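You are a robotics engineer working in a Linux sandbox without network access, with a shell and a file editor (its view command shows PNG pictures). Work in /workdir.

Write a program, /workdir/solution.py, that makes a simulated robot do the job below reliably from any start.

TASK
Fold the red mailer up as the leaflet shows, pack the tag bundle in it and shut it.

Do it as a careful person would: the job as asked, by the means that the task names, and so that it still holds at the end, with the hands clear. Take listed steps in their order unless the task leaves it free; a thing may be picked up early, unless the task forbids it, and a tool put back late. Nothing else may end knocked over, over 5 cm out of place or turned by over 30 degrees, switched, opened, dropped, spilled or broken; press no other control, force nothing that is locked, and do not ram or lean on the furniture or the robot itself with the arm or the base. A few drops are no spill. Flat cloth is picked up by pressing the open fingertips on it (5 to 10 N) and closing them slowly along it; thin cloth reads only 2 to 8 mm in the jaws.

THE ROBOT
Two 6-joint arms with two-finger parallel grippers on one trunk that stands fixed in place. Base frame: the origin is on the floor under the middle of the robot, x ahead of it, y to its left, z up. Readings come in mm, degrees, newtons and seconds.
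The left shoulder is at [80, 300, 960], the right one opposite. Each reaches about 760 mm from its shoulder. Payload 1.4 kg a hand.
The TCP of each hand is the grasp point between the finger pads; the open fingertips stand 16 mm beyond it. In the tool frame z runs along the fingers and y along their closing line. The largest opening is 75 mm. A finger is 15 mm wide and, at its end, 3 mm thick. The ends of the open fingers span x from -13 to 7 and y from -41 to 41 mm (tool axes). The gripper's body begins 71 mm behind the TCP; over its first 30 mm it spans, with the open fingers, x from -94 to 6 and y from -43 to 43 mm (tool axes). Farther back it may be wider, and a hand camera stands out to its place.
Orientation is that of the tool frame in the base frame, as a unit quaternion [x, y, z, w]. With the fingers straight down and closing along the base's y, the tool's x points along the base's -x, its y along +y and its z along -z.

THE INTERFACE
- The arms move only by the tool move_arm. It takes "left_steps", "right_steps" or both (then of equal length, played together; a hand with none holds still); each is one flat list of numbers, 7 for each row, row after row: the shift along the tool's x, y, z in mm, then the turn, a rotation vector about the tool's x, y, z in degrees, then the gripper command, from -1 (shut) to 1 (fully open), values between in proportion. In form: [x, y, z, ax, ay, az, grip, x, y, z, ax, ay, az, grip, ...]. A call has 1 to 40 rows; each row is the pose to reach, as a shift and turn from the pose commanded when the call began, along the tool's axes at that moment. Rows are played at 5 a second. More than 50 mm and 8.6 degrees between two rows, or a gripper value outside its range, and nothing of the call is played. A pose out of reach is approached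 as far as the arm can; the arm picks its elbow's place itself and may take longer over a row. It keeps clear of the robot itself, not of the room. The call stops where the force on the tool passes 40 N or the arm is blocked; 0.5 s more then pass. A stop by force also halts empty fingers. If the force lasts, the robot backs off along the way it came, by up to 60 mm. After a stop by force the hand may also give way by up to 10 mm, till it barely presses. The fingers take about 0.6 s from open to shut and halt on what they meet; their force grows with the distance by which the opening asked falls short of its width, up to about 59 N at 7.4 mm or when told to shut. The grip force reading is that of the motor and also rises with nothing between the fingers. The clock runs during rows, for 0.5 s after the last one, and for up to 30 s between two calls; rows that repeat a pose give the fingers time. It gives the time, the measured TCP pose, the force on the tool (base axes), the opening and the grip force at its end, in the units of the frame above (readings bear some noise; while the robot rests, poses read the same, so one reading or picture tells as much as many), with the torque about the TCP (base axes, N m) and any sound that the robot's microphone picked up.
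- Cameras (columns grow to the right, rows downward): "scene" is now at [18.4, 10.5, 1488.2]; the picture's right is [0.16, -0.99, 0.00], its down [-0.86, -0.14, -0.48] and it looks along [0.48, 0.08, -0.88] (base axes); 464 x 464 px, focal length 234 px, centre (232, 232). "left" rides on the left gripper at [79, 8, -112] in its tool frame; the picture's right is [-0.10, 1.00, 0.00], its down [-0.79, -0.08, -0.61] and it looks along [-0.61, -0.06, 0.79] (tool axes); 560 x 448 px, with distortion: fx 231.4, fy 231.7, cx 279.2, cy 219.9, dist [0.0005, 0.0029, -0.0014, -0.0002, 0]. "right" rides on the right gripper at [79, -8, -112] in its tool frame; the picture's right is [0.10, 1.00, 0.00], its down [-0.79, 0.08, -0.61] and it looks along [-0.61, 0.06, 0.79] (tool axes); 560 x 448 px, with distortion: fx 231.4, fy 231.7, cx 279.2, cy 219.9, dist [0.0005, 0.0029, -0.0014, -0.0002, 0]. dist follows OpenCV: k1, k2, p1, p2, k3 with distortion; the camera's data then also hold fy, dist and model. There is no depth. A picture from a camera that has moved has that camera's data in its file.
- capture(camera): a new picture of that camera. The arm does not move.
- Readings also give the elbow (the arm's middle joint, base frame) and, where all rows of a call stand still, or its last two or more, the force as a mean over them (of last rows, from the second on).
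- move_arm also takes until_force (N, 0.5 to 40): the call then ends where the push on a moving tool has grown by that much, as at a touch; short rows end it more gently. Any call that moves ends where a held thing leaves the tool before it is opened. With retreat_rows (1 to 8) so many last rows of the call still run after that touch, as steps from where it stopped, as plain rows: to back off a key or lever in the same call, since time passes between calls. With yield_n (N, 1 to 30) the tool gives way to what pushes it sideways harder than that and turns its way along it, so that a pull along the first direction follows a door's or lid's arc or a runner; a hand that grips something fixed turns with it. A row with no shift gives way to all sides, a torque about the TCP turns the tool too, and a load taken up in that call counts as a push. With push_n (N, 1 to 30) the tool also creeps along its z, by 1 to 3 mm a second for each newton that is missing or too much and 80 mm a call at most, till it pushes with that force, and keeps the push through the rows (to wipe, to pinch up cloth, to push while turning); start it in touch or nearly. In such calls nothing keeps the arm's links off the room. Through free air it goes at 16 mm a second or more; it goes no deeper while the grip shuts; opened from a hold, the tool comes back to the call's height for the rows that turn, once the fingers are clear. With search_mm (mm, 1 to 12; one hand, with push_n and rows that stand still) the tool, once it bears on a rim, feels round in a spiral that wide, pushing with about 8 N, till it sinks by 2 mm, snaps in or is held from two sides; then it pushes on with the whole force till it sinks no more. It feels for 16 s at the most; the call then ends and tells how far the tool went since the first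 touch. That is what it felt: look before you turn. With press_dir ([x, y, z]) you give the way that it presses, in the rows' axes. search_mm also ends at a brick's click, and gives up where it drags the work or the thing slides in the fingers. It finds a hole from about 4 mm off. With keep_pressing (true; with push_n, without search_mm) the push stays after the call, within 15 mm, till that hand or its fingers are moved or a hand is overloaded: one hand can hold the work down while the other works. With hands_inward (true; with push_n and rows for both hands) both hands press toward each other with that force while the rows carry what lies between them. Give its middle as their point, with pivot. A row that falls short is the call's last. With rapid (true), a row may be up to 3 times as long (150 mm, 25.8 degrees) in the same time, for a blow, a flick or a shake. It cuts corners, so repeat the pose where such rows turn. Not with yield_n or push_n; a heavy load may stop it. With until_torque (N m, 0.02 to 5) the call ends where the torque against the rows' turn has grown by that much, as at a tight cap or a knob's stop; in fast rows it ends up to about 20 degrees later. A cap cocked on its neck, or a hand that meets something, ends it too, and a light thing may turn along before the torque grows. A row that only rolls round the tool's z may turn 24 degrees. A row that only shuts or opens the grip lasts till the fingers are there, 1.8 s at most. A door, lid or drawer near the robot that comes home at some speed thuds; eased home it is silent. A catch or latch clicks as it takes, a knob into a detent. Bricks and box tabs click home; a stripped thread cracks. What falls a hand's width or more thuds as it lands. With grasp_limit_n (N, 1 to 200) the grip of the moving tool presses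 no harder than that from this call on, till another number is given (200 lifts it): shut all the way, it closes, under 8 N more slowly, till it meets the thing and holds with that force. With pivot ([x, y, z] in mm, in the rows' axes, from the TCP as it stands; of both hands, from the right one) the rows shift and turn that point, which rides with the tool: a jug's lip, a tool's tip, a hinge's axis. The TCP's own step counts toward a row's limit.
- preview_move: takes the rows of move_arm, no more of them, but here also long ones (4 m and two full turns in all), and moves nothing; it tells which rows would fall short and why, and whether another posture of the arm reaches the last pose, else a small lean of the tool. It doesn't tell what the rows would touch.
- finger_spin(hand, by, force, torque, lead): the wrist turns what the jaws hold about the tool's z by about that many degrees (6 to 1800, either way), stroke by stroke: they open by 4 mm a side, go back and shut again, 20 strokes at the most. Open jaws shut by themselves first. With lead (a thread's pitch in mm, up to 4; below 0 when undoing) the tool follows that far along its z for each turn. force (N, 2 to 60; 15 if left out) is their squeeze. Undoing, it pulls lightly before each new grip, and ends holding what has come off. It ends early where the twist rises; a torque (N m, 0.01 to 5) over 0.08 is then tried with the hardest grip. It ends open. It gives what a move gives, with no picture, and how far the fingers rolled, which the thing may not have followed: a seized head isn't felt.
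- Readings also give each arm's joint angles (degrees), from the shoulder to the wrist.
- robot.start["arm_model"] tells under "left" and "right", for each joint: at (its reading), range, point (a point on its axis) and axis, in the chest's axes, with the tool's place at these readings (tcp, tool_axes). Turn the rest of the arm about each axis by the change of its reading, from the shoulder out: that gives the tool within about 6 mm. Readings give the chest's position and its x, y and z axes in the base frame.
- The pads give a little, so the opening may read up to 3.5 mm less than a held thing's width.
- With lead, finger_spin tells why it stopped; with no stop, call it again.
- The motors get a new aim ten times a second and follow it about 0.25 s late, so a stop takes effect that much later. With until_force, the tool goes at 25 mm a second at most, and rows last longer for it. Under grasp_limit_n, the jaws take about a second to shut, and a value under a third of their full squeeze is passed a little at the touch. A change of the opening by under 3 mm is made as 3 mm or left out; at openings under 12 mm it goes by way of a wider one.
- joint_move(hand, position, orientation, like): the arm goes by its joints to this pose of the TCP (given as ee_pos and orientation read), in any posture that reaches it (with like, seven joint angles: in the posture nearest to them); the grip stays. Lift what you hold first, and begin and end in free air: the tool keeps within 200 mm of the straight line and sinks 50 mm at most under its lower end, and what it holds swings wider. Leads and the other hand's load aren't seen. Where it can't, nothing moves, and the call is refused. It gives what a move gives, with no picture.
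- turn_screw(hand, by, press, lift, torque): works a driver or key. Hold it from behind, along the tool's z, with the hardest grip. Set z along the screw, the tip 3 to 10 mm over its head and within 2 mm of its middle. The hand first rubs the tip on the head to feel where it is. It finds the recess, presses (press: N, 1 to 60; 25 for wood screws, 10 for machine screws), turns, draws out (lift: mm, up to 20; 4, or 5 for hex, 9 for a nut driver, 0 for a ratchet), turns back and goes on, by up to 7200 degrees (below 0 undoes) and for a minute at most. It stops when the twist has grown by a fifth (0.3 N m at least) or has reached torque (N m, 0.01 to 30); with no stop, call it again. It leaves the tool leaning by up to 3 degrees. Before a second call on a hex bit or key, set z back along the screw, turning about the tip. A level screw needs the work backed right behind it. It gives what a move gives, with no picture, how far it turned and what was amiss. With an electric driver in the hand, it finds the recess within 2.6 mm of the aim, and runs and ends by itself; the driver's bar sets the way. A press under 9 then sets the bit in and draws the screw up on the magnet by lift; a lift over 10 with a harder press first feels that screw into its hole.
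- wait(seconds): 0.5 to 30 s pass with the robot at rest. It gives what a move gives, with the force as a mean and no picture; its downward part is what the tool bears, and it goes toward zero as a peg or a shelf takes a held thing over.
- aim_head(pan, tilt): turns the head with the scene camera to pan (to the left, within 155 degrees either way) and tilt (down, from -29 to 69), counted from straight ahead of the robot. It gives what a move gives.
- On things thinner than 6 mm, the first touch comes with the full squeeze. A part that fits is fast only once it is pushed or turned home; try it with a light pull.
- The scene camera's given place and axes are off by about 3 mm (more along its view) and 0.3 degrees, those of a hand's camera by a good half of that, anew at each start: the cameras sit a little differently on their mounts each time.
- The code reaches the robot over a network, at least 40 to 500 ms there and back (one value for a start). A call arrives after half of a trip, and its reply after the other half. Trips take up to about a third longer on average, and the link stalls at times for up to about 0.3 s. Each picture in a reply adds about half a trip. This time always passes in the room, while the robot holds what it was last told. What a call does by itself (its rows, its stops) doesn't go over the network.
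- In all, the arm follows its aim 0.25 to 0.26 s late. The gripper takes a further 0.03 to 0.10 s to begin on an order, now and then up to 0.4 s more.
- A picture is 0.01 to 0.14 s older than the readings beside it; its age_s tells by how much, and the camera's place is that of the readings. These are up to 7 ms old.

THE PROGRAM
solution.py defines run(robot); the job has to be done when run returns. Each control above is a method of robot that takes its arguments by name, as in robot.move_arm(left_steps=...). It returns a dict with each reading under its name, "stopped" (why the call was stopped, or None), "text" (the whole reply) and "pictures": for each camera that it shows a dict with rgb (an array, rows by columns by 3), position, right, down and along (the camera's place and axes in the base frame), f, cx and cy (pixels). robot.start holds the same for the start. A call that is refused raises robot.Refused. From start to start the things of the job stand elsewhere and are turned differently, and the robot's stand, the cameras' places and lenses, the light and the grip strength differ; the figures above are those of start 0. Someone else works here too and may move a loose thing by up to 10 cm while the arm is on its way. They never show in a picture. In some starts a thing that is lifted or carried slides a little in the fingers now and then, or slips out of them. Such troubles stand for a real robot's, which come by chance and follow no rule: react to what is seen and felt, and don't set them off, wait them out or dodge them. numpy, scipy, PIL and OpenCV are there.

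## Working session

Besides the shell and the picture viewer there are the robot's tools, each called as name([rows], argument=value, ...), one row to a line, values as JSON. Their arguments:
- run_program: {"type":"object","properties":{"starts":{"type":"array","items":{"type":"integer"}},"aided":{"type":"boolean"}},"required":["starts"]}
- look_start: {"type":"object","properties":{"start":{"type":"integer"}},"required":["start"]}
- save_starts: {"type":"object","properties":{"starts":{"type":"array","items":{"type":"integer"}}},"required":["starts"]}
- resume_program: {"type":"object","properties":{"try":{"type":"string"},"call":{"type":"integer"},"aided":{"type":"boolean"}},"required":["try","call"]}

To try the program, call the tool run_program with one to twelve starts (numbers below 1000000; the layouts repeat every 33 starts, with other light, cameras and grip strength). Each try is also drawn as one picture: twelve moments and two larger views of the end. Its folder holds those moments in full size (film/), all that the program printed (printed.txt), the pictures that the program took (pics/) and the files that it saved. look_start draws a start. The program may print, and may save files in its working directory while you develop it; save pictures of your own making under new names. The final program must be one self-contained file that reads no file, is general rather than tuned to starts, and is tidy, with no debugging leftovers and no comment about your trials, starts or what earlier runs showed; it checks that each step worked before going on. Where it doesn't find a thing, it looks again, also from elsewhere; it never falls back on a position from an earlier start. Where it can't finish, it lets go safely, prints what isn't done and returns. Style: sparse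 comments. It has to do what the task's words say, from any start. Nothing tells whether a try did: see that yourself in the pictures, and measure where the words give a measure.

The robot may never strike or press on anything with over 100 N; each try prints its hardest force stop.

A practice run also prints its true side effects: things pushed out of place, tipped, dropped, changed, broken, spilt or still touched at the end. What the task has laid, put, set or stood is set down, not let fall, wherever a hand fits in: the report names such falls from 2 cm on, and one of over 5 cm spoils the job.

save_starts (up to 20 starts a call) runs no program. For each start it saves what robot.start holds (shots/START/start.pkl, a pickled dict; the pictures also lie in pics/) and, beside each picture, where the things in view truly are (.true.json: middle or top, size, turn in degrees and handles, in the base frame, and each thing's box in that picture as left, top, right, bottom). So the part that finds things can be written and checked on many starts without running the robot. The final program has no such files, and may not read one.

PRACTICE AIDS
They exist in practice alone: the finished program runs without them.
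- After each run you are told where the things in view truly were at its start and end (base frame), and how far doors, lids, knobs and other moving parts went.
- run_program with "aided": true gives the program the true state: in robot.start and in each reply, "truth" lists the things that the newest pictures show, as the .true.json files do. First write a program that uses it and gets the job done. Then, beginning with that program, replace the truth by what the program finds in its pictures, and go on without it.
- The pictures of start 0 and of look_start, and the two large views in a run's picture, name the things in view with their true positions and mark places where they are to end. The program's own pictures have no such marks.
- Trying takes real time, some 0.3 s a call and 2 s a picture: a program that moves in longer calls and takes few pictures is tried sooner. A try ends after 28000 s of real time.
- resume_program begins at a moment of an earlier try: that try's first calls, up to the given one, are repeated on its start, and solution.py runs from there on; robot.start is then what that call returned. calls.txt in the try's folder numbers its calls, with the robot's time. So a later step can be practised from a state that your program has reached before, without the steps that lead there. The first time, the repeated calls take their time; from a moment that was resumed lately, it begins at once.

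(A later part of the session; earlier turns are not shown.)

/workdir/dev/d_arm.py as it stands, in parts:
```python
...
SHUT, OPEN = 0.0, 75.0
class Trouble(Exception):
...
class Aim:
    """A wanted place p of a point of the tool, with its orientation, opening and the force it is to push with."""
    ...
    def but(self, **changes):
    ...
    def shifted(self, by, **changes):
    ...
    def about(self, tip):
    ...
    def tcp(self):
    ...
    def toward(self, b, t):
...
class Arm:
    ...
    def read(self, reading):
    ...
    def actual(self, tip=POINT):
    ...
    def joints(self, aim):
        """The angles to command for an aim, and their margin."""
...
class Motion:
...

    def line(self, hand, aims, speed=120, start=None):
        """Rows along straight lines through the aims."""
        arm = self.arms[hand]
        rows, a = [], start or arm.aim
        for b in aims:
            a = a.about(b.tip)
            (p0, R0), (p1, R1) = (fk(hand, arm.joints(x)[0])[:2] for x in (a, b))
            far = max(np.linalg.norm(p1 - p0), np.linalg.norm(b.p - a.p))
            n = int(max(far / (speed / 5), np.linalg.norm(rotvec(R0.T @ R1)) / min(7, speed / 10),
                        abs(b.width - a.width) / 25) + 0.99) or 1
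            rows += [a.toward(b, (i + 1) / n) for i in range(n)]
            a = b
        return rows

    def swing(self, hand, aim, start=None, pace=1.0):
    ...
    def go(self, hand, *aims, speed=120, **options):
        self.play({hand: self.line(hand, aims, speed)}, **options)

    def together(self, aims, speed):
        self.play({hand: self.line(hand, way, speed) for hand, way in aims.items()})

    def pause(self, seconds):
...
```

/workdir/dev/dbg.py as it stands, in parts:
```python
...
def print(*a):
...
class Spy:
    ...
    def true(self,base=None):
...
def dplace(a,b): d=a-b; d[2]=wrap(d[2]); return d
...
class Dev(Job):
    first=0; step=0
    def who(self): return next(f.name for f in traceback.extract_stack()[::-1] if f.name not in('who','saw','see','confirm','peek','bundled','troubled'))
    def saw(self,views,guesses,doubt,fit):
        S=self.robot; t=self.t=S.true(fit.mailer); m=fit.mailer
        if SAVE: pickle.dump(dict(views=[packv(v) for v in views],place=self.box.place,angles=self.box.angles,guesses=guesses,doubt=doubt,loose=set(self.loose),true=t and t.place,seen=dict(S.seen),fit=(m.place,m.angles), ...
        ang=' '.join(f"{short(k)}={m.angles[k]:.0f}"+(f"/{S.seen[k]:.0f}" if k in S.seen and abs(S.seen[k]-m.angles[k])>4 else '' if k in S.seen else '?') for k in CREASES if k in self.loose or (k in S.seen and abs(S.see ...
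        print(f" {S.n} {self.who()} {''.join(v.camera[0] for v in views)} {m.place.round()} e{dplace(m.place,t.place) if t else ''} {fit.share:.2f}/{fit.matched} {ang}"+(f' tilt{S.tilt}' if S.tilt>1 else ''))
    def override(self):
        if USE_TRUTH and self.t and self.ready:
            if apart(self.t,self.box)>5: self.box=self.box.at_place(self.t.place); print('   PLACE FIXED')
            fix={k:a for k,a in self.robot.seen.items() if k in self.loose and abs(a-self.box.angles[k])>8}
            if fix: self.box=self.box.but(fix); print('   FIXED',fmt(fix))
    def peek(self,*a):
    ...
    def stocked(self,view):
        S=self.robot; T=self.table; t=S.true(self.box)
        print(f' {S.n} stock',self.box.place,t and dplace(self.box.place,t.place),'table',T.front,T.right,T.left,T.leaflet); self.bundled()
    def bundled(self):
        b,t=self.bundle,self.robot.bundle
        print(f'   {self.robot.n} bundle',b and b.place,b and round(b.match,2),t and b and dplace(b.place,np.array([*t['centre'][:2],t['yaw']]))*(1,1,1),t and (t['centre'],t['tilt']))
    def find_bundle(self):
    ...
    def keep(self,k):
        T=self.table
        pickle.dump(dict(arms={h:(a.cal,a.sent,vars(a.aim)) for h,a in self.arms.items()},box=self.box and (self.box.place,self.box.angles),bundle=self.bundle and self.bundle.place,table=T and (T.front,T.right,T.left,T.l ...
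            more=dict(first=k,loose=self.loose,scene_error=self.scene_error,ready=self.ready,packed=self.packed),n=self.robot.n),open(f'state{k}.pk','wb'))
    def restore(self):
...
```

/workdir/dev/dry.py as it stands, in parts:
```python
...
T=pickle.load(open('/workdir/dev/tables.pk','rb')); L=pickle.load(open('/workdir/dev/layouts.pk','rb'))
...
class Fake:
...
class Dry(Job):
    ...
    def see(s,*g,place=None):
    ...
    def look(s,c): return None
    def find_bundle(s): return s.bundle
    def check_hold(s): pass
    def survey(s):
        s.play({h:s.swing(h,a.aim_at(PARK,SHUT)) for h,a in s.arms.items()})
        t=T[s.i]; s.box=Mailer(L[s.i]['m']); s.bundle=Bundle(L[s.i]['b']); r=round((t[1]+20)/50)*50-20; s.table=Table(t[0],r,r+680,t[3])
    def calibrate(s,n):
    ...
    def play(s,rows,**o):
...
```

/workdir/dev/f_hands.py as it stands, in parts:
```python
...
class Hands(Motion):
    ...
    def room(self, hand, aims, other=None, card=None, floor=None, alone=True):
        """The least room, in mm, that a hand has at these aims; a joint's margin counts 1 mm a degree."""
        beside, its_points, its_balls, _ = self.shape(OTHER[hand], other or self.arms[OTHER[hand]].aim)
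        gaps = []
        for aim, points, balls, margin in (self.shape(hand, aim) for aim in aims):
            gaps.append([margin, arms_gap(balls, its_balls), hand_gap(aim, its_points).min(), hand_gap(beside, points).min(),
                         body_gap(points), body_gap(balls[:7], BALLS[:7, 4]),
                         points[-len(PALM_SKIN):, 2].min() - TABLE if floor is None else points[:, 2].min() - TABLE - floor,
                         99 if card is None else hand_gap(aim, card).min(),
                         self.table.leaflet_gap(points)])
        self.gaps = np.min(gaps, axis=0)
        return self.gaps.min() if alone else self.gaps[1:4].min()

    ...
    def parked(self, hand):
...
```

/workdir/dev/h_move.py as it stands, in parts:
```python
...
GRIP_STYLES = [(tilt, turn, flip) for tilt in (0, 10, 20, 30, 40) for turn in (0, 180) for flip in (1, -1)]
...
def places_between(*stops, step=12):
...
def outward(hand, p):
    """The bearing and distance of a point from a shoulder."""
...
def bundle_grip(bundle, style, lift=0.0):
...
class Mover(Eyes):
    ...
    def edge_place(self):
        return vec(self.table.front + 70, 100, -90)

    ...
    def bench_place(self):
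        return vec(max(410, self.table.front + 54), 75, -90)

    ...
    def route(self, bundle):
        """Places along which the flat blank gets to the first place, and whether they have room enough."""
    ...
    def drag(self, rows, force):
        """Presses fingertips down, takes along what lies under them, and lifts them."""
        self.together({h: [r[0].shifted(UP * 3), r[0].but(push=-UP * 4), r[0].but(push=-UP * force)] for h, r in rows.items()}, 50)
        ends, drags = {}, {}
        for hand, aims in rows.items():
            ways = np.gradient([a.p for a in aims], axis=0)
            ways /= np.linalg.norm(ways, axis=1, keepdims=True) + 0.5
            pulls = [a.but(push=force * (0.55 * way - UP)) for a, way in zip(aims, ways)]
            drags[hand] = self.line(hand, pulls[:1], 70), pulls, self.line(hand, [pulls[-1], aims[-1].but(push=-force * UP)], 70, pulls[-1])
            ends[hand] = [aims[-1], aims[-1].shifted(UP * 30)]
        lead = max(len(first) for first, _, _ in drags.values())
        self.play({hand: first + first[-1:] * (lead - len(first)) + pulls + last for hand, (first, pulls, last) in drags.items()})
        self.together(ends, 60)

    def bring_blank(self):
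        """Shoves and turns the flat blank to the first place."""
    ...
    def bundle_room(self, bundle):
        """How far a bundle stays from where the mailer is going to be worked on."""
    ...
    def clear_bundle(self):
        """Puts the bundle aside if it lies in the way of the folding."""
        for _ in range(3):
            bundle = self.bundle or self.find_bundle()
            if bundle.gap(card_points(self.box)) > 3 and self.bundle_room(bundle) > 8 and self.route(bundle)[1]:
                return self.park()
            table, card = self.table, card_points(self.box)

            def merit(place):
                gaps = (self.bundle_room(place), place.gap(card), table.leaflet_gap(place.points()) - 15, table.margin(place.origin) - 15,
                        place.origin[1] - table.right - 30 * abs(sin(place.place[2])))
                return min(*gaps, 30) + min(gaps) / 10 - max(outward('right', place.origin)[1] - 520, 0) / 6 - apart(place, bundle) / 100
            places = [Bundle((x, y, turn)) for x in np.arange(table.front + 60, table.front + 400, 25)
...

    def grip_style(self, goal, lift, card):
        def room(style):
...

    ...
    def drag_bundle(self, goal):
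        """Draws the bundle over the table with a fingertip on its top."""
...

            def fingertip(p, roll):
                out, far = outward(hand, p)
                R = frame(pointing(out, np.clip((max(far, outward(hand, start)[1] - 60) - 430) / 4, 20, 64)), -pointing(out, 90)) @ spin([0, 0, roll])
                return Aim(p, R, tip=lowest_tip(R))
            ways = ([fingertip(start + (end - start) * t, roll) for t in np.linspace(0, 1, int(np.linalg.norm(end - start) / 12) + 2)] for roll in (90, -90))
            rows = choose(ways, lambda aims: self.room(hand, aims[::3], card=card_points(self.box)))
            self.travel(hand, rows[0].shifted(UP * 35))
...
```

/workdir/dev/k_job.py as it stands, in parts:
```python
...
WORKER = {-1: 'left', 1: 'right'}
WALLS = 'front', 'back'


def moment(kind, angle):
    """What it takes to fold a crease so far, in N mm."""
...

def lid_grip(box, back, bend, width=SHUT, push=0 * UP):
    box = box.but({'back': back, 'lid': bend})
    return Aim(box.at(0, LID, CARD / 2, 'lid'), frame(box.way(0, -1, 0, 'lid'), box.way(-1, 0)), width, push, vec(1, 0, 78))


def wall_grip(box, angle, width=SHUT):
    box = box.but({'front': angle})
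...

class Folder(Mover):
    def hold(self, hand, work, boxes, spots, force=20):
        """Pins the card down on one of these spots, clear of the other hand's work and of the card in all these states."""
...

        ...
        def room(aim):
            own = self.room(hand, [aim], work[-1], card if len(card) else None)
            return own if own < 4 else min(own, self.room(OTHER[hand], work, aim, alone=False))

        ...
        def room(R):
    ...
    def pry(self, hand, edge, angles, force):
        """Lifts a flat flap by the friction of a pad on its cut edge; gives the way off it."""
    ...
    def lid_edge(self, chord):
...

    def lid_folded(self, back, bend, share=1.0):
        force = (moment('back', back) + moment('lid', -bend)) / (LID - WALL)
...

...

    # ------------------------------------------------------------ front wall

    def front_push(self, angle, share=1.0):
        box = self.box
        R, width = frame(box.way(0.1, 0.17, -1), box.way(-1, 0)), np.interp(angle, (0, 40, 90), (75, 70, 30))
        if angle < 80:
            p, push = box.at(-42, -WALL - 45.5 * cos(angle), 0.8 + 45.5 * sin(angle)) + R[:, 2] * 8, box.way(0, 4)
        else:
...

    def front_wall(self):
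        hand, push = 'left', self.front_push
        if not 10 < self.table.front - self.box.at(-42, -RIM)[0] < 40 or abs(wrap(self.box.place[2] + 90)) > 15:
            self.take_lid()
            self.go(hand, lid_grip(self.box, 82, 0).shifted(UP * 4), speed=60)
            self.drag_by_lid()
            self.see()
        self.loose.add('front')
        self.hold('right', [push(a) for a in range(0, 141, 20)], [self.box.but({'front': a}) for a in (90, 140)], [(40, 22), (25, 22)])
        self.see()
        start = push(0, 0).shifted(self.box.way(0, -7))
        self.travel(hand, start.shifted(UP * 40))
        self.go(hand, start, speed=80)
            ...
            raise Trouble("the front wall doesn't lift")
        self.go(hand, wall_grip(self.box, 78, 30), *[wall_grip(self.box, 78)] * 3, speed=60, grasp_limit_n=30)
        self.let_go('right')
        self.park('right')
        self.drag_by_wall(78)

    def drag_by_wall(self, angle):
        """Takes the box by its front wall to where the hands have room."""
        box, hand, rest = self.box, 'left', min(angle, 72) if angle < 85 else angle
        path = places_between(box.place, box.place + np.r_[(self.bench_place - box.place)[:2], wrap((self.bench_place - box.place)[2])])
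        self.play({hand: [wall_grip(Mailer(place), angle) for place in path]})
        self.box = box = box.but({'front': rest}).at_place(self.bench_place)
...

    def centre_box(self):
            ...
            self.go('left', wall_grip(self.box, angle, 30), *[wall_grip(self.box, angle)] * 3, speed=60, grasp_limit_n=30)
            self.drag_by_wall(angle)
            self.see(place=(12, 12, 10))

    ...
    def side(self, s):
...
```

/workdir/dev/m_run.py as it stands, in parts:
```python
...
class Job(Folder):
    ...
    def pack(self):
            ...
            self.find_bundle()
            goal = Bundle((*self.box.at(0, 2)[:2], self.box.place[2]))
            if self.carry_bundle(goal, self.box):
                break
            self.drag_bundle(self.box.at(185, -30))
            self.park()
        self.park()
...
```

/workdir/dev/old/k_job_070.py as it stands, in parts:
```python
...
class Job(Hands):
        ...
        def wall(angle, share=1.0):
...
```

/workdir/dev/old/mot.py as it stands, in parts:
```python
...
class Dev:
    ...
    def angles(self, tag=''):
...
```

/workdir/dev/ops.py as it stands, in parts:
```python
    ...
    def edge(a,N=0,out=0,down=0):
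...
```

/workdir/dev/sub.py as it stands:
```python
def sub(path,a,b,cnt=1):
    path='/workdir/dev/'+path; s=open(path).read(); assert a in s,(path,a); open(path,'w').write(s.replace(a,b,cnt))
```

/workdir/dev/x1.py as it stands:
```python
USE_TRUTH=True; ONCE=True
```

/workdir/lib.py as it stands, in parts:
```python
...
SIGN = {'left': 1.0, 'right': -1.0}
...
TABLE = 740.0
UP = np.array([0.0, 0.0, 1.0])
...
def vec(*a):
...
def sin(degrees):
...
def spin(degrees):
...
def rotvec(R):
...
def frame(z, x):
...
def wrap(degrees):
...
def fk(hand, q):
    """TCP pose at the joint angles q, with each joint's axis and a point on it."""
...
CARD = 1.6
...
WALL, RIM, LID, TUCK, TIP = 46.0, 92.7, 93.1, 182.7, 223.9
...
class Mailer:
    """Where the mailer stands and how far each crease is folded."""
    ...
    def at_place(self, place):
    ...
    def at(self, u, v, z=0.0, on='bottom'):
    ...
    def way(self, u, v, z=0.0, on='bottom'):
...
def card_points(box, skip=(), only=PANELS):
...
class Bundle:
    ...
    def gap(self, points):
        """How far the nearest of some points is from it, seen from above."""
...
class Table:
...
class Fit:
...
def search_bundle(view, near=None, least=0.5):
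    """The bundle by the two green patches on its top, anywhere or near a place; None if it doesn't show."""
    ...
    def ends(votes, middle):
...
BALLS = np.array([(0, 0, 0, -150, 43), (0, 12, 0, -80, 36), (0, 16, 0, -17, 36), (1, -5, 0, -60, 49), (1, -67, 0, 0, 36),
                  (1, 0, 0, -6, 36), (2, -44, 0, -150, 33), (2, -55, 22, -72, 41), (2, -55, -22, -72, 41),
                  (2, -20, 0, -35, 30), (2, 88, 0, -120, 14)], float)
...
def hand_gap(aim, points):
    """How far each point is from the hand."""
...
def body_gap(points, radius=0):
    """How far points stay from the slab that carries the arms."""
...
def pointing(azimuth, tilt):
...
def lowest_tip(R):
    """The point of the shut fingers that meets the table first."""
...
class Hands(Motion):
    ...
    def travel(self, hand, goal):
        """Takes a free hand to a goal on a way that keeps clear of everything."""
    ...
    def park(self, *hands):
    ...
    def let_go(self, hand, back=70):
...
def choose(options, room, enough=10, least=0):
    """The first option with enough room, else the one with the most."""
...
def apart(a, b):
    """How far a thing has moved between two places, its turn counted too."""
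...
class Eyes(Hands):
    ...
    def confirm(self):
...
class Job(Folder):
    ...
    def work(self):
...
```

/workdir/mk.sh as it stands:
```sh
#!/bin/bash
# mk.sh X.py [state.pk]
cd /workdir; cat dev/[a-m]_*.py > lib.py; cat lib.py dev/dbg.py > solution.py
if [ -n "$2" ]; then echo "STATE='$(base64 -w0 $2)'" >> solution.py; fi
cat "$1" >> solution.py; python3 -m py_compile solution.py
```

View /workdir/v/a.png

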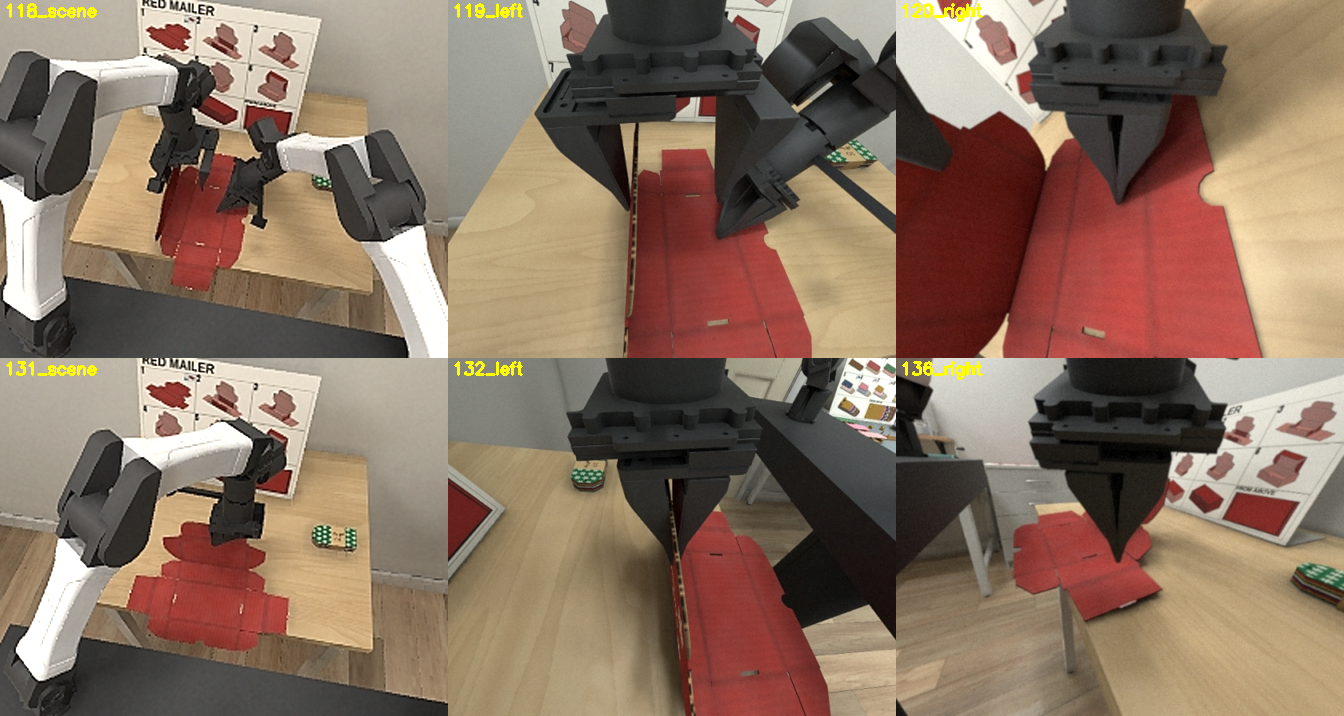

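```bash
cd /workdir && python3 - <<'E'
import sys; sys.path.insert(0,'dev')
from sub import sub
sub('dbg.py',"""            if apart(self.t,self.box)>5: self.box=self.box.at_place(self.t.place); print('   PLACE FIXED')""",
"""            if apart(self.t,self.box)>6: self.box=self.box.at_place(self.t.place); print('   PLACE FIXED')""")
sub('dbg.py',"S=self.robot; t=self.t=S.true(fit.mailer); m=fit.mailer","S=self.robot; t=S.true(fit.mailer); t=self.t=t and t.at_place(t.place+self.offset); m=fit.mailer")
sub('dbg.py',"first=0; step=0","first=0; step=0; offset=np.zeros(3)")
sub('dbg.py',"""T.front,T.right,T.left,T.leaflet); self.bundled()""","""T.front,T.right,T.left,T.leaflet)
        if t: self.offset=dplace(self.box.place,t.place)
        self.bundled()""")
sub('dbg.py',"dplace(b.place,np.array([*t['centre'][:2],t['yaw']]))*(1,1,1)","dplace(b.place,np.array([*t['centre'][:2],t['yaw']])+self.offset)")
sub('dbg.py',"more=dict(first=k,","more=dict(first=k,offset=self.offset,")
# synchronous lines
sub('d_arm.py','''    def line(self, hand, aims, speed=120, start=None):
        """Rows along straight lines through the aims."""
        arm = self.arms[hand]
        rows, a = [], start or arm.aim
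        for b in aims:
            a = a.about(b.tip)
            (p0, R0), (p1, R1) = (fk(hand, arm.joints(x)[0])[:2] for x in (a, b))
            far = max(np.linalg.norm(p1 - p0), np.linalg.norm(b.p - a.p))
            n = int(max(far / (speed / 5), np.linalg.norm(rotvec(R0.T @ R1)) / min(7, speed / 10),
                        abs(b.width - a.width) / 25) + 0.99) or 1
            rows += [a.toward(b, (i + 1) / n) for i in range(n)]
            a = b
        return rows
''','''    def row_count(self, hand, a, b, speed):
        (p0, R0), (p1, R1) = (fk(hand, self.arms[hand].joints(x)[0])[:2] for x in (a, b))
        far = max(np.linalg.norm(p1 - p0), np.linalg.norm(b.p - a.p))
        return int(max(far / (speed / 5), np.linalg.norm(rotvec(R0.T @ R1)) / min(7, speed / 10), abs(b.width - a.width) / 25) + 0.99) or 1
''')
sub('d_arm.py','''        self.play({hand: self.line(hand, aims, speed)}, **options)

    def together(self, aims, speed):
        self.play({hand: self.line(hand, way, speed) for hand, way in aims.items()})
''','''        self.together({hand: aims}, speed, **options)

    def together(self, ways, speed, **options):
        """Moves the hands, in step, along straight lines through their aims."""
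        rows = {hand: [self.arms[hand].aim] for hand in ways}
        for goals in zip(*ways.values()):
            legs = [(hand, rows[hand][-1].about(b.tip), b) for hand, b in zip(ways, goals)]
            count = max(self.row_count(*leg, speed) for leg in legs)
            for hand, a, b in legs:
                rows[hand] += [a.toward(b, (i + 1) / count) for i in range(count)]
        self.play({hand: aims[1:] for hand, aims in rows.items()}, **options)
''')
sub('h_move.py','''        ends, drags = {}, {}
        for hand, aims in rows.items():
            ways = np.gradient([a.p for a in aims], axis=0)
            ways /= np.linalg.norm(ways, axis=1, keepdims=True) + 0.5
            pulls = [a.but(push=force * (0.55 * way - UP)) for a, way in zip(aims, ways)]
            drags[hand] = self.line(hand, pulls[:1], 70), pulls, self.line(hand, [pulls[-1], aims[-1].but(push=-force * UP)], 70, pulls[-1])
            ends[hand] = [aims[-1], aims[-1].shifted(UP * 30)]
        lead = max(len(first) for first, _, _ in drags.values())
        self.play({hand: first + first[-1:] * (lead - len(first)) + pulls + last for hand, (first, pulls, last) in drags.items()})
        self.together(ends, 60)
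''','''        pulls = {}
        for hand, aims in rows.items():
            ways = np.gradient([a.p for a in aims], axis=0)
            ways /= np.linalg.norm(ways, axis=1, keepdims=True) + 0.5
            drawn = [a.but(push=force * (0.55 * way - UP)) for a, way in zip(aims, ways)]
            pulls[hand] = drawn + [drawn[-1], aims[-1].but(push=-force * UP)]
        self.together(pulls, 80)
        self.together({hand: [aims[-1], aims[-1].shifted(UP * 30)] for hand, aims in rows.items()}, 60)
''')
# lid grip depth
sub('k_job.py','''def lid_grip(box, back, bend, width=SHUT, push=0 * UP):
    box = box.but({'back': back, 'lid': bend})
    return Aim(box.at(0, LID, CARD / 2, 'lid'), frame(box.way(0, -1, 0, 'lid'), box.way(-1, 0)), width, push, vec(1, 0, 78))


''','')
s=open('dev/k_job.py').read()
i=s.index("    def lid_folded("); j=s.index("    # ------------------------------------------------------------ front wall")
s=s[:i]+'''    def lid_grip(self, back, bend, width=SHUT, share=0.0, place=None):
        box = Mailer(self.box.place if place is None else place, {'back': back, 'lid': bend})
        force = share * (moment('back', back) + moment('lid', -bend)) / (LID - WALL)
        return Aim(box.at(0, LID, CARD / 2, 'lid'), frame(box.way(0, -1, 0, 'lid'), box.way(-1, 0)), width,
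                   force * box.way(0, 0, 1, 'back'), vec(1, 0, self.lid_depth))

    def lift_lid(self):
        hand = 'left'
        # a first lift leaves the edge just off the table, where the pad gets below it
        self.go(hand, *self.pry(hand, self.lid_edge, np.arange(1, 20, 2), lambda a: 7), speed=60)
        for _ in range(5):
            self.pry(hand, self.lid_edge, np.r_[1:30:2, 31:65:3], lambda a: np.interp(a, (15, 40, 55), (4, 2, 1)))
            self.go(hand, self.lid_edge(0)[0].but(p=self.box.at(0, 84, 98), push=self.box.way(0, -1.5)), speed=70)
            back = self.see({'back': 33, 'lid': 59}, {'back': 0, 'lid': 0}).angles['back']
            if back > 15:
                return self.pinch_lid(back, 88 - back)
            self.box = self.box.but({'back': 0, 'lid': 0})
        raise Trouble("the lid doesn't lift")

    def pinch_lid(self, back, bend):
        self.lid_depth = LID_DEPTH
        self.go('left', self.lid_grip(back, bend, 30), *[self.lid_grip(back, bend)] * 4, speed=60, grasp_limit_n=40)
        crease, tool = self.see({'back': back, 'lid': bend}).at(0, LID, CARD / 2, 'lid'), self.arms['left'].actual()
        self.lid_depth = (crease - tool.tcp()) @ tool.R[:, 2]

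    def take_lid(self):
        """Takes the raised lid between the fingers, coming from its side."""
        self.lid_depth, back = LID_DEPTH, self.box.angles['back']
        bend = np.clip(self.box.angles['lid'], self.upright(self.box.place) - back - 12, 95 - back)
        wide = self.lid_grip(back, (bend + self.box.angles['lid']) / 2, OPEN)
        self.travel('left', wide.shifted(self.box.way(-150, 0)))
        self.confirm()
        self.go('left', wide, speed=90)
        self.pinch_lid(back, bend)

    def upright(self, place):
        """The angle at which the left arm can hold the lid with the blank at a place."""
        return choose(range(82, 120, 4), lambda back: self.arms['left'].joints(self.lid_grip(back, 0, place=place).shifted(UP * 4))[1], 8)

    def back_wall(self):
        grip, flat = self.lid_grip, self.box.at(0, TIP, 0, 'tuck')[2] < TABLE + 60
        if flat:
            self.box = Mailer(self.box.place)
            self.bring_blank()
        self.loose |= {'back', 'lid'}
        self.hold('right', [self.lid_edge(0)[0], self.lid_edge(40)[0], grip(90, 0), grip(140, -45)],
                  [self.box.but({'back': 140, 'lid': -45})], [(0, -18), (15, -18)])
        self.see()
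        self.lift_lid() if flat else self.take_lid()
        self.go('left', *[grip(*x, share=1) for x in ((42, 45), (55, 32), (72, 16), (90, 0)) if x[0] > self.box.angles['back']], speed=60)
        self.go('left', *[grip(*x, share=1) for x in ((110, -20), (125, -35), (140, -45))], speed=70)
        self.peek()  #D
        self.go('left', grip(120, -30, share=0.5), grip(100, -15), grip(82, 0), speed=70)
        self.see({'back': 82, 'lid': 0})
        self.go('left', grip(82, 0).shifted(UP * 4))
        self.let_go('right')
        self.park('right')
        self.drag_by_lid()

    def drag_by_lid(self):
        """Takes the blank to where its front wall sticks out over the table's edge."""
        path, back = way_to(self.box.place, self.edge_place), self.upright(self.edge_place)
        backs = np.linspace(self.upright(self.box.place), back, len(path))
        self.go('left', *[self.lid_grip(a, 0, place=place).shifted(UP * 4) for a, place in zip(backs, path)], speed=100)
        self.box = self.box.but({'back': back, 'lid': 0}).at_place(self.edge_place)
        box, wide = self.see(), self.lid_grip(back, 0, OPEN, place=self.edge_place)
        self.hold('right', [wide], [box], [(104, 0), (150, 0)], 12)
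        self.go('left', wide, wide.shifted(box.way(-150, 0)), speed=100)
        self.box = box.but({'back': 72, 'lid': -12})
        self.let_go('right')
        self.park()

'''+s[j:]
open('dev/k_job.py','w').write(s)
sub('k_job.py',"""            self.go(hand, lid_grip(self.box, 82, 0).shifted(UP * 4), speed=60)
""","")
sub('k_job.py',"""        path = places_between(box.place, box.place + np.r_[(self.bench_place - box.place)[:2], wrap((self.bench_place - box.place)[2])])
        self.play({hand: [wall_grip(Mailer(place), angle) for place in path]})""","""        self.go(hand, *[wall_grip(Mailer(place), angle) for place in way_to(box.place, self.bench_place)], speed=80)""")
sub('k_job.py',"""class Folder(Mover):
""","""def way_to(start, end):
    return places_between(start, vec(*end[:2], start[2] + wrap(end[2] - start[2])))


class Folder(Mover):
    def __init__(self, robot):
        super().__init__(robot)
        self.lid_depth = LID_DEPTH

""")
sub('k_job.py',"WALLS = 'front', 'back'\n","WALLS = 'front', 'back'\nLID_DEPTH = 78  # from the TCP to the crease of the pinched lid\n")
sub('h_move.py',"self.table.front + 54), 75, -90)","self.table.front + 54), max(75, self.table.right + 220), -90)")
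E
cat > v/t.py <<'E'
import sys; sys.path.insert(0,'/workdir/dev')
from dry import *
M=Dry(Fake(0)); M.i=0; M.log=[]; M.low={}; M.name=''; M.survey()
for xe in (218,268,418):
  for y in (40,70,100,130,160):
    M.box=Mailer((xe+70,y,-90),{'back':72,'lid':-12}); work=[M.front_push(a) for a in range(0,141,20)]; hand='right'
    boxes=[M.box.but({'front':a}) for a in (90,140)]; card=np.vstack([card_points(b,['bottom']) for b in boxes]); card=card[card[:,2]>744]; out=outward(hand,M.box.origin)[0]; res=[]
    M.room('left',work); g=M.gaps
    for tilt in (30,20,42):
      for az in (0,25,50,-25,75):
        for roll in (0,45,-45,90,-90):
          R=frame(pointing(out-SIGN[hand]*az,tilt),-pointing(out,90))@spin([0,0,roll])
          for u,v in ((40,22),(25,22),(55,10),(55,-10),(40,0)):
            aim=Aim(M.box.at(u,v,CARD),R,tip=lowest_tip(R)); own=M.room(hand,[aim],work[-1],card); gg=M.gaps
            if own>-8: res.append((round(min(own,M.room('left',work,aim,alone=False))),tilt,az,roll,u,v,gg))
    res.sort(key=lambda x:-x[0]); print(xe,y,g[[0,4,5]],res[:1],[r[:6] for r in res[1:4]])
E
./mk.sh dev/x1.py; python3 v/t.py
```

```text
218 40 [ 40. -12.  24.] [(-1, 42, 25, 90, 55, 10, array([ 35.,  82.,  19.,  23.,  22.,  80.,   7.,  -1., 210.]))] [(-3, 42, 25, 0, 55, 10), (-4, 42, 25, 45, 55, -10), (-5, 30, 25, 45, 55, -10)]
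218 70 [ 34. -12.  24.] [(-2, 42, 25, 90, 55, 10, array([ 36.,  83.,  21.,  25.,  24.,  84.,   7.,  -2., 207.]))] [(-3, 42, 0, 45, 40, 22), (-3, 42, 25, 45, 55, -10), (-4, 42, 25, 0, 55, 10)]
218 100 [ 28. -12.  24.] [(-4, 42, 0, 45, 40, 22, array([ 47.,   1.,   7.,  12.,  -0.,  80.,  36.,  -4., 223.]))] [(-4, 42, 0, 90, 40, 22), (-4, 42, 25, 0, 55, 10), (-4, 42, 25, 90, 55, 10)]
218 130 [ 22. -12.  24.] [(-3, 30, 0, 90, 55, 10, array([ 39.,  19.,  11.,  15.,  -3.,  91.,  51.,  -2., 229.]))] [(-4, 42, 25, 0, 55, 10), (-5, 42, 0, 90, 40, 22), (-5, 42, 25, 90, 55, 10)]
218 160 [ 17. -12.  25.] [(-2, 30, 0, 90, 55, 10, array([ 38.,  21.,  12.,  15.,  -2.,  94.,  51.,  -2., 228.]))] [(-4, 42, 25, 0, 55, 10), (-5, 42, 0, 45, 40, 22), (-6, 42, 0, 90, 40, 22)]
268 40 [47. 38. 67.] [(3, 42, 0, 45, 55, 10, array([ 39.,  15.,  17.,  15.,  26.,  93.,  36.,   3., 198.]))] [(1, 42, 0, 45, 40, 22), (-1, 42, 25, 90, 55, 10), (-2, 42, 0, 45, 55, -10)]
268 70 [41. 38. 67.] [(4, 42, 0, 45, 55, 10, array([ 44.,  17.,  17.,  14.,  29.,  98.,  36.,   4., 194.]))] [(2, 42, 0, 45, 40, 22), (0, 42, 25, 90, 55, 10), (-3, 30, 25, 45, 55, -10)]
268 100 [36. 38. 67.] [(4, 42, 0, 45, 55, 10, array([ 50.,  20.,  16.,  13.,  31., 102.,  36.,   4., 191.]))] [(0, 42, 0, 45, 40, 22), (0, 42, 25, 90, 55, 10), (-3, 42, 0, 45, 55, -10)]
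268 130 [31. 38. 68.] [(4, 42, 0, 45, 55, 10, array([ 56.,  23.,  16.,  13.,  33., 105.,  36.,   4., 189.]))] [(-1, 42, 25, 90, 55, 10), (-2, 42, 0, 45, 40, 22), (-3, 42, 0, 45, 55, -10)]
268 160 [27. 38. 69.] [(4, 42, 0, 45, 55, 10, array([ 63.,  28.,  15.,  12.,  36., 108.,  36.,   4., 187.]))] [(-2, 42, 0, 45, 40, 22), (-2, 42, 0, 45, 40, 0), (-3, 42, 0, 90, 55, 10)]
418 40 [ 41. 188. 198.] [(4, 42, 25, 45, 55, 10, array([ 58.,  74.,  31.,  29., 190., 209.,  35.,   4.,  32.]))] [(0, 30, 0, 45, 55, 10), (0, 30, 25, 45, 40, 0), (-1, 42, 25, 0, 55, 10)]
418 70 [ 48. 188. 199.] [(1, 42, 25, 45, 55, 10, array([ 50.,  74.,  32.,  29., 194., 207.,  35.,   1.,  28.]))] [(0, 30, 0, 45, 55, 10), (0, 30, 25, 45, 40, 0), (-1, 42, 0, 45, 55, 10)]
418 100 [ 53. 188. 200.] [(1, 30, 0, 45, 55, 10, array([ 34.,   3.,   5.,   8., 184., 205.,  57.,   6.,  46.]))] [(0, 42, 0, 45, 55, 10), (-1, 42, 25, 45, 55, 10), (-2, 30, 25, 45, 40, 0)]
418 130 [ 49. 188. 201.] [(1, 30, 0, 45, 55, 10, array([ 25.,   5.,   6.,  10., 185., 199.,  57.,   7.,  43.]))] [(1, 42, 0, 45, 55, 10), (0, 42, 0, 45, 40, 22), (-2, 30, 0, 45, 55, -10)]
418 160 [ 45. 188. 202.] [(2, 42, 0, 45, 55, 10, array([ 39.,  42.,  18.,  15., 173., 185.,  36.,   2.,  53.]))] [(1, 30, 0, 45, 55, 10), (1, 42, 0, 45, 40, 22), (-1, 42, 25, 45, 40, 0)]
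```

```bash
cd /workdir && python3 - <<'E'
import sys; sys.path.insert(0,'dev')
from sub import sub
sub('f_hands.py',"body_gap(balls[:7], BALLS[:7, 4])","body_gap(balls[:9], BALLS[:9, 4])")
sub('k_job.py',"""            own = self.room(hand, [aim], work[-1], card if len(card) else None)
""","""            own = min(self.room(hand, [aim], work[-1]), hand_gap(aim, card).min(initial=99) + 6)
""")
sub('k_job.py',"[(40, 22), (25, 22)])","[(40, 22), (55, 10)])")
sub('k_job.py',"""    def front_push(self, angle, share=1.0):
        box = self.box
        R, width = frame(box.way(0.1, 0.17, -1), box.way(-1, 0)), np.interp(angle, (0, 40, 90), (75, 70, 30))
""","""    def front_push(self, lean, angle, share=1.0):
        \"\"\"The outer pad on the front wall, at first on its overhanging edge; the tool starts with this lean.\"\"\"
        box, width = self.box, np.interp(angle, (0, 40, 90), (75, 70, 30))
        R = frame(box.way(0.1, sin(np.interp(angle, (0, 60), (lean, 10))), -1), box.way(-1, 0))
""")
sub('k_job.py',"""        hand, push = 'left', self.front_push
        if not 10 < self.table.front - self.box.at(-42, -RIM)[0] < 40 or""","""        hand = 'left'
        if not 7 < self.table.front - self.box.at(-42, -RIM)[0] < 35 or""")
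sub('k_job.py',"""        self.loose.add('front')
""","""        self.loose.add('front')
        out = self.box.way(0, -6)
        lean = choose(range(10, -20, -4), lambda x: self.room(hand, [self.front_push(x, 0, 0).shifted(out)]), 5, -np.inf)
        push = partial(self.front_push, lean)
""")
sub('k_job.py',"start = push(0, 0).shifted(self.box.way(0, -7))","start = push(0, 0).shifted(out)")
sub('h_move.py',"return vec(self.table.front + 70, 100, -90)","return vec(self.table.front + (72 if self.table.front > 245 else 78), 100, -90)")
# bundle: packable from where it lies; path check
sub('h_move.py',"""            if bundle.gap(card_points(self.box)) > 3 and self.bundle_room(bundle) > 8 and self.route(bundle)[1]:""",
"""            if (bundle.gap(card_points(self.box)) > 3 and self.bundle_room(bundle) > 8 and self.route(bundle)[1]
                    and self.carry_plan(Bundle(self.bench_place), Mailer(self.bench_place))):""")
s=open('dev/h_move.py').read()
i=s.index("    def grip_style("); j=s.index("    def check_hold(")
s=s[:i]+'''    def carry_way(self, style, goal, box):
        """From the grasp to the setting down: low over the table, and only just over the box's wall."""
        grasp, put = (bundle_grip(place, style).but(width=SHUT) for place in (self.bundle, goal))
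        if box is None:
            return [grasp] + [grasp.toward(put, t).shifted(UP * 10) for t in np.linspace(0, 1, 5)] + [put]
        put, far = put.shifted(UP * CARD), np.linalg.norm(grasp.p - put.p)
        beside = grasp.toward(put, far > 170).but(p=put.p + (grasp.p - put.p) * min(175 / far, 1))
        return ([grasp] + [grasp.toward(beside, t).shifted(UP * 12) for t in (0, 0.5, 1)]
                + [beside.shifted(UP * 56), put.shifted(box.way(25, -3, 56)), put.shifted(box.way(0, -2, 52)), put])

    def carry_plan(self, goal, box=None, styles=GRIP_STYLES):
        """A style of grip and the goal, turned either way round, that the right arm reaches all the way; or None."""
        card = card_points(box or self.box, ['bottom'])
        card = card[card[:, 2] > TABLE + 4]

        def room(plan):
            way = [aim.but(width=58) for aim in self.carry_way(*plan, box)]
            own = self.room('right', way + [bundle_grip(self.bundle, plan[0], 60), way[-1].shifted(UP * 55)])
            return own if own < 4 else min(own, *(hand_gap(aim, card).min(initial=99) + 9 for aim in (bundle_grip(self.bundle, plan[0]), way[-1])))
        plan = choose(((style, Bundle(goal.place + (0, 0, turn))) for style in styles for turn in (0, 180)), room, 8, -np.inf)
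        return plan if room(plan) > 4 else None

    def carry_bundle(self, goal, box=None):
        """Takes the bundle to a place on the table or in the box; False if the arm can't."""
        hand = 'right'
        for _ in range(4):
            plan = self.carry_plan(goal, box)
            if plan is None:
                return False
            self.travel(hand, bundle_grip(self.bundle, plan[0], 60))
            expected, self.bundle = self.bundle, search_bundle(self.look(hand), self.bundle.origin) or self.find_bundle()
            self.bundled()  #D
            self.bundle = min((Bundle(self.bundle.place + (0, 0, turn)) for turn in (0, 180)), key=lambda b: apart(b, expected))
            if apart(self.bundle, expected) < 15 and not self.parked(hand):
                break
        else:
            raise Trouble("the tag bundle doesn't lie still")
        grasp, *way, put = self.carry_way(*plan, box)
        self.go(hand, grasp.shifted(UP * 35, width=OPEN), grasp.but(width=OPEN), speed=80)
        self.go(hand, *[grasp] * 6, grasp_limit_n=20)
        self.check_hold()
        self.bundle = None
        self.go(hand, *way, speed=120)
        self.check_hold()
        self.go(hand, put.shifted(UP * 6), put.but(push=-UP * 3), speed=50)
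        self.go(hand, *[put.but(width=61)] * 3, put.shifted(UP * 20, width=61), put.shifted(UP * 55, width=61), speed=80)
        self.bundle = goal
        return True

'''+s[j:]
open('dev/h_move.py','w').write(s)
sub('h_move.py',"def carry_plan(self, goal, box=None, styles=GRIP_STYLES):","def carry_plan(self, goal, box=None):")
sub('h_move.py',"for style in styles for turn","for style in GRIP_STYLES for turn")
sub('dry.py',"r=round((t[1]+20)/50)*50-20;","r={6:-170,16:-170,26:-270}.get(s.i,round((t[1]+20)/50)*50-20);")
E
./mk.sh dev/x1.py; cat > dry.sh <<'E'
export OMP_NUM_THREADS=1; cd /workdir
python3 dev/dry.py ${1:-99} $(seq 0 2 32) > v/d1.txt 2>&1 & python3 dev/dry.py ${1:-99} $(seq 1 2 32) > v/d2.txt 2>&1; wait
cat v/d1.txt v/d2.txt | sed 's/The mailer is packed and shut./OK/; s/v3 v3 //; s/v5 v5 //; s/calls=.*//; s/carry\[[^]]*-90.\] OK/OK/; s/drag/d/g; s/Trouble: [^F]*//' | cut -c1-220
E
bash dry.sh
```

```text
0 xe=222 carry[ 532. -105.   90.] d2:25 d2:5 OK 
      front wal front_wall l bodyL -2
      front wal d_by_wall l bodyL -2
2 xe=318 d1:13 d2:16 d2:5 OK 
4 xe=220 carry[ 555. -205.   90.] d2:21 d2:5 OK 
      front wal front_wall l bodyL -4
      front wal d_by_wall l bodyL -4
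6 xe=270 carry[ 555. -128.    0.] d2:23 d2:8 OK 
8 xe=319 d2:36 d2:5 OK 
10 xe=318 d2:31 d2:5 OK 
12 xe=270 carry[ 555. -155.   90.] d2:29 d2:4 OK 
14 xe=319 carry[ 554. -130.   90.] d2:33 d2:5 OK 
16 xe=269 carry[ 579. -105.    0.] d2:13 OK 
18 xe=369 d1:11 carry[ 554. -155.   90.] d2:26 d2:5 OK 
20 xe=417 carry[ 627. -155.   55.] d2:10 d2:3 d2:15 d2:5 FAIL back wall Trouble("the left arm doesn't reach") play<play<together<go<d_by_lid<back_wall[ 12. 487. 225. 456. 302. 260. 186.  99. 324.] 
      back wall d_by_lid l margin -6
22 xe=372 d1:10 d1:2 d1:2 d2:31 d2:5 d1:2 d1:2 d1:2 d1:19 OK 
      packing t pack r margin 4
24 xe=221 carry[ 481. -228.    0.] d2:23 d2:5 OK 
      front wal front_wall l bodyL -3
      front wal d_by_wall l bodyL -3
26 xe=322 d2:29 d2:5 OK 
28 xe=320 d2:22 d2:19 d2:18 d2:4 d1:22 OK 
30 xe=419 d1:7 d1:2 d1:2 d2:25 d2:5 d1:2 d1:2 d1:2 FAIL back wall Trouble("the left arm doesn't reach") play<play<together<go<d_by_lid<back_wall[ 11. 488. 225. 458. 304. 260. 186.  99. 304.] 
      back wall d_by_lid l margin -6
32 xe=269 carry[ 554. -130.   90.] d2:10 OK 
1 xe=371 carry[ 581. -128.    0.] d2:35 d2:5 OK 
3 xe=269 carry[ 554. -130.   90.] d2:24 d2:4 OK 
5 xe=370 d1:13 d1:2 d1:2 d2:3 d1:18 d2:8 d2:4 d1:2 d1:2 d1:2 FAIL packing the tag bundle Trouble('no room for the hands') choose<d_bundle<pack<attempt<attempt<work[ 33. 444. 206. 342.  86.  93.  61. -15. 204.] 
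7 xe=317 d2:39 d2:5 OK 
9 xe=268 carry[ 553. -180.   90.] d2:23 d2:9 d2:4 OK 
11 xe=271 d2:30 d2:4 OK 
13 xe=320 carry[ 580. -155.   55.] d2:32 d2:5 OK 
15 xe=319 carry[ 554. -130.   90.] d2:16 d2:4 OK 
17 xe=319 d2:13 d1:13 d2:6 d2:6 d2:21 d2:34 d2:4 OK 
19 xe=320 d1:14 d2:36 d2:5 d1:18 OK 
21 xe=319 d1:6 d2:7 d2:24 d2:22 d2:5 d1:16 OK 
23 xe=370 d1:8 d1:2 d1:2 d2:32 d2:12 d2:5 d1:2 d1:2 d1:2 FAIL packing the tag bundle Trouble('no room for the hands') choose<d_bundle<pack<attempt<attempt<work[ 33. 463. 216. 357.  91.  97.  65. -16. 161.] 
25 xe=267 d2:27 d2:5 FAIL packing the tag bundle Trouble('no room for the hands') choose<d_bundle<pack<attempt<attempt<work[ 32. 483. 215. 368.  76.  82.  58. -14.  90.] 
27 xe=219 carry[ 554. -130.   90.] d2:23 d2:5 OK 
      front wal front_wall l bodyL -4
      front wal d_by_wall l bodyL -4
29 xe=272 carry[ 532. -105.   90.] d2:20 d2:24 d2:9 d2:5 OK 
31 xe=269 carry[ 579. -105.   25.] d2:23 d2:5 OK 
```

```bash
cd /workdir && python3 - <<'E'
import sys; sys.path.insert(0,'dev')
from sub import sub
sub('k_job.py',"""        self.go(hand, wall_grip(self.box, 78, 30), *[wall_grip(self.box, 78)] * 3, speed=60, grasp_limit_n=30)
        self.let_go('right')
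        self.park('right')
        self.drag_by_wall(78)

    def drag_by_wall(self, angle):
        \"\"\"Takes the box by its front wall to where the hands have room.\"\"\"
        box, hand, rest = self.box, 'left', min(angle, 72) if angle < 85 else angle
""","""        self.go(hand, wall_grip(self.box, 88, 30), *[wall_grip(self.box, 88)] * 3, speed=60, grasp_limit_n=30)
        self.let_go('right')
        self.park('right')
        self.drag_by_wall(88, 74)

    def drag_by_wall(self, angle, rest):
        \"\"\"Takes the box by its front wall to where the hands have room.\"\"\"
        box, hand = self.box, 'left'
""")
sub('k_job.py',"self.drag_by_wall(angle)","self.drag_by_wall(angle, angle)")
sub('k_job.py',"""        path, back = way_to(self.box.place, self.edge_place), self.upright(self.edge_place)
        backs = np.linspace(self.upright(self.box.place), back, len(path))
""","""        path = way_to(self.box.place, self.edge_place)
        backs = np.maximum.accumulate([self.upright(place) for place in path])
        back = backs[-1]
""")
E
./mk.sh dev/x1.py; cat > v/t.py <<'E'
import sys; sys.path.insert(0,'/workdir/dev')
from dry import *
M=Dry(Fake(0)); M.i=0; M.log=[]; M.low={}; M.name=''; M.survey()
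BOXED={'front':90,'back':90,'lid':-16,**{(e,s):90 for e in('outer','top','inner','front ear','back ear') for s in(-1,1)}}
for xe,yr in ((370,-120),(418,-220),(268,-170)):
    M.table=Table(xe,yr,yr+680,vec(xe+370,yr)); box=M.box=Mailer(M.bench_place,BOXED); print(xe,yr,box.place)
    for y in (yr+42,yr+70,-30):
        row=''
        for x in range(xe+60,xe+400,25):
            c=''
            for t in (0,25,55,90,135):
                M.bundle=Bundle((x,y,t)); p=M.carry_plan(Bundle(box.place),box)
                c+=('.' if p is None else str(p[0][0]//10)) if M.bundle_room(M.bundle)>8 else ('_' if p is None else 'abcde'[p[0][0]//10])
            row+=f' {x}:{c}'
        print(y,row)
E
python3 v/t.py
```

```text
370 -120 [424. 100. -90.]
-78  430:ddddd 455:ddddd 480:deddd 505:ddddd 530:ddddd 555:ddde_ 580:e44__ 605:444.. 630:444.. 655:..... 680:..... 705:..... 730:..... 755:.....
-50  430:ddddd 455:eddd_ 480:_edd_ 505:c_edc 530:cddd_ 555:eeee_ 580:eee__ 605:e4e__ 630:...__ 655:..... 680:..... 705:..... 730:..... 755:.....
-30  430:ddde_ 455:edde_ 480:_eee_ 505:___e_ 530:___e_ 555:eeee_ 580:eee__ 605:_____ 630:_____ 655:_..__ 680:..... 705:..... 730:..... 755:.....
418 -220 [472.  75. -90.]
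-178  478:ddddd 503:ddddd 528:ddddd 553:ddddd 578:ddded 603:dd3.e 628:444.4 653:..... 678:..... 703:..... 728:..... 753:..... 778:..... 803:.....
-150  478:ddddd 503:ddddd 528:ddddd 553:ddddd 578:ddded 603:eee.e 628:444.. 653:..... 678:..... 703:..... 728:..... 753:..... 778:..... 803:.....
-30  478:dde_e 503:ee___ 528:_e___ 553:_____ 578:_____ 603:_____ 628:_____ 653:_____ 678:_____ 703:_____ 728:...__ 753:..... 778:..... 803:.....
268 -170 [410.  75. -90.]
-128  328:ccccc 353:ccccc 378:ccccc 403:ccccc 428:ccccc 453:ccccc 478:ccccc 503:ccccc 528:ccc2c 553:2223. 578:32344 603:334.4 628:..... 653:.....
-100  328:ccccc 353:ccccc 378:ccccc 403:ccccc 428:ccccc 453:cdcdc 478:ccddc 503:cccdc 528:ccc2_ 553:22c3. 578:3334. 603:334.. 628:..... 653:.....
-30  328:cccce 353:dccde 378:cccde 403:cdede 428:dde__ 453:_ee__ 478:_____ 503:_____ 528:_cc__ 553:_eee_ 578:_ee__ 603:_____ 628:_____ 653:...__
```

```bash
cd /workdir && python3 - <<'E'
import sys; sys.path.insert(0,'dev')
from sub import sub
sub('h_move.py',"""            if (bundle.gap(card_points(self.box)) > 3 and self.bundle_room(bundle) > 8 and self.route(bundle)[1]
                    and self.carry_plan(Bundle(self.bench_place), Mailer(self.bench_place))):""",
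"""            if (bundle.gap(card_points(self.box)) > 3 and self.bundle_room(bundle) > 8 and self.route(bundle)[1]
                    and outward('right', bundle.origin)[1] < 625):""")
sub('h_move.py',"""            def fingertip(p, roll):
                out, far = outward(hand, p)
                R = frame(pointing(out, np.clip((max(far, outward(hand, start)[1] - 60) - 430) / 4, 20, 64)), -pointing(out, 90)) @ spin([0, 0, roll])
                return Aim(p, R, tip=lowest_tip(R))
            ways = ([fingertip(start + (end - start) * t, roll) for t in np.linspace(0, 1, int(np.linalg.norm(end - start) / 12) + 2)] for roll in (90, -90))
""","""            def fingertip(p, roll, azimuth):
                out, far = outward(hand, p)
                tilt = np.clip((max(far, outward(hand, start)[1] - 60) - 430) / 4, 20, 64)
                R = frame(pointing(out + azimuth, tilt), -pointing(out + azimuth, 90)) @ spin([0, 0, roll])
                return Aim(p, R, tip=lowest_tip(R))
            path = np.linspace(start, end, int(np.linalg.norm(end - start) / 12) + 2)
            ways = ([fingertip(p, roll, azimuth) for p in path] for azimuth in (0, 20, 35) for roll in (0, 90, -90, 45, -45))
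""")
sub('m_run.py',"""            goal = Bundle((*self.box.at(0, 2)[:2], self.box.place[2]))
            if self.carry_bundle(goal, self.box):
                break
            self.drag_bundle(self.box.at(185, -30))
""","""            inside, beside = (Bundle((*self.box.at(u, v)[:2], self.box.place[2])) for u, v in ((0, 2), (172, -15)))
            if self.carry_bundle(inside, self.box):
                break
            if not self.carry_bundle(beside):
                self.drag_bundle(beside.origin)
""")
E
./mk.sh dev/x1.py; bash dry.sh | grep -v "^[0-9]* xe=[0-9]* \(carry[^d]*\)\?\(d2:[0-9]* \)*OK"
```

```text
2 xe=318 d1:13 d2:16 d2:5 OK 
      front wal front_wall r links 4
      front wal front_wall r links 1
      front wal front_wall r links 4
      front wal front_wall r links 4
      front wal front_wall r links 1
      front wal front_wall r links 4
      front wal front_wall r links 1
18 xe=369 d2:26 d2:5 d1:21 OK 
20 xe=417 carry[ 627. -155.   55.] d2:10 d2:3 d2:15 d2:5 carry[456. -97. -90.] carry[473.  75. -90.] FAIL shutting the lid Trouble("the left arm doesn't reach") play<play<travel<fold_tuck<lid<attempt[ -8. 137.  44.  58. 
      shutting  fold_tuck l margin -8
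22 xe=372 d1:10 d2:31 d2:5 d1:18 OK 
      packing t pack r margin 4
      front wal front_wall r links 4
28 xe=320 d2:22 d2:19 d2:18 d2:4 carry[395. -97. -90.] OK 
      front wal front_wall r links 4
30 xe=419 d1:7 d2:25 d2:5 d1:15 carry[475.  75. -90.] FAIL shutting the lid Trouble("the left arm doesn't reach") play<play<travel<fold_tuck<lid<attempt[ -9. 137.  44.  58. 320. 276. 273.  99. 292.] 
      shutting  fold_tuck l margin -9
      front wal front_wall r links 1
      front wal front_wall r links 1
5 xe=370 d1:13 d2:3 d1:18 d2:8 d2:4 d1:18 OK 
      front wal front_wall r links 4
      front wal front_wall r links 1
      front wal front_wall r links 1
      front wal front_wall r links 4
      front wal front_wall r links 4
17 xe=319 d2:13 d1:13 d2:6 d2:6 d2:21 d2:34 d2:4 OK 
      front wal front_wall r links 4
19 xe=320 d1:14 d2:36 d2:5 d1:17 OK 
      front wal front_wall r links 4
21 xe=319 d2:7 d2:24 d2:22 d2:5 d1:19 OK 
      front wal front_wall r links 4
23 xe=370 d1:8 d2:32 d2:12 d2:5 d1:18 OK 
25 xe=267 d2:27 d2:5 carry[395. -97. -90.] OK 
      front wal front_wall r links 1
      front wal front_wall r links 1
      front wal front_wall r links 1
```

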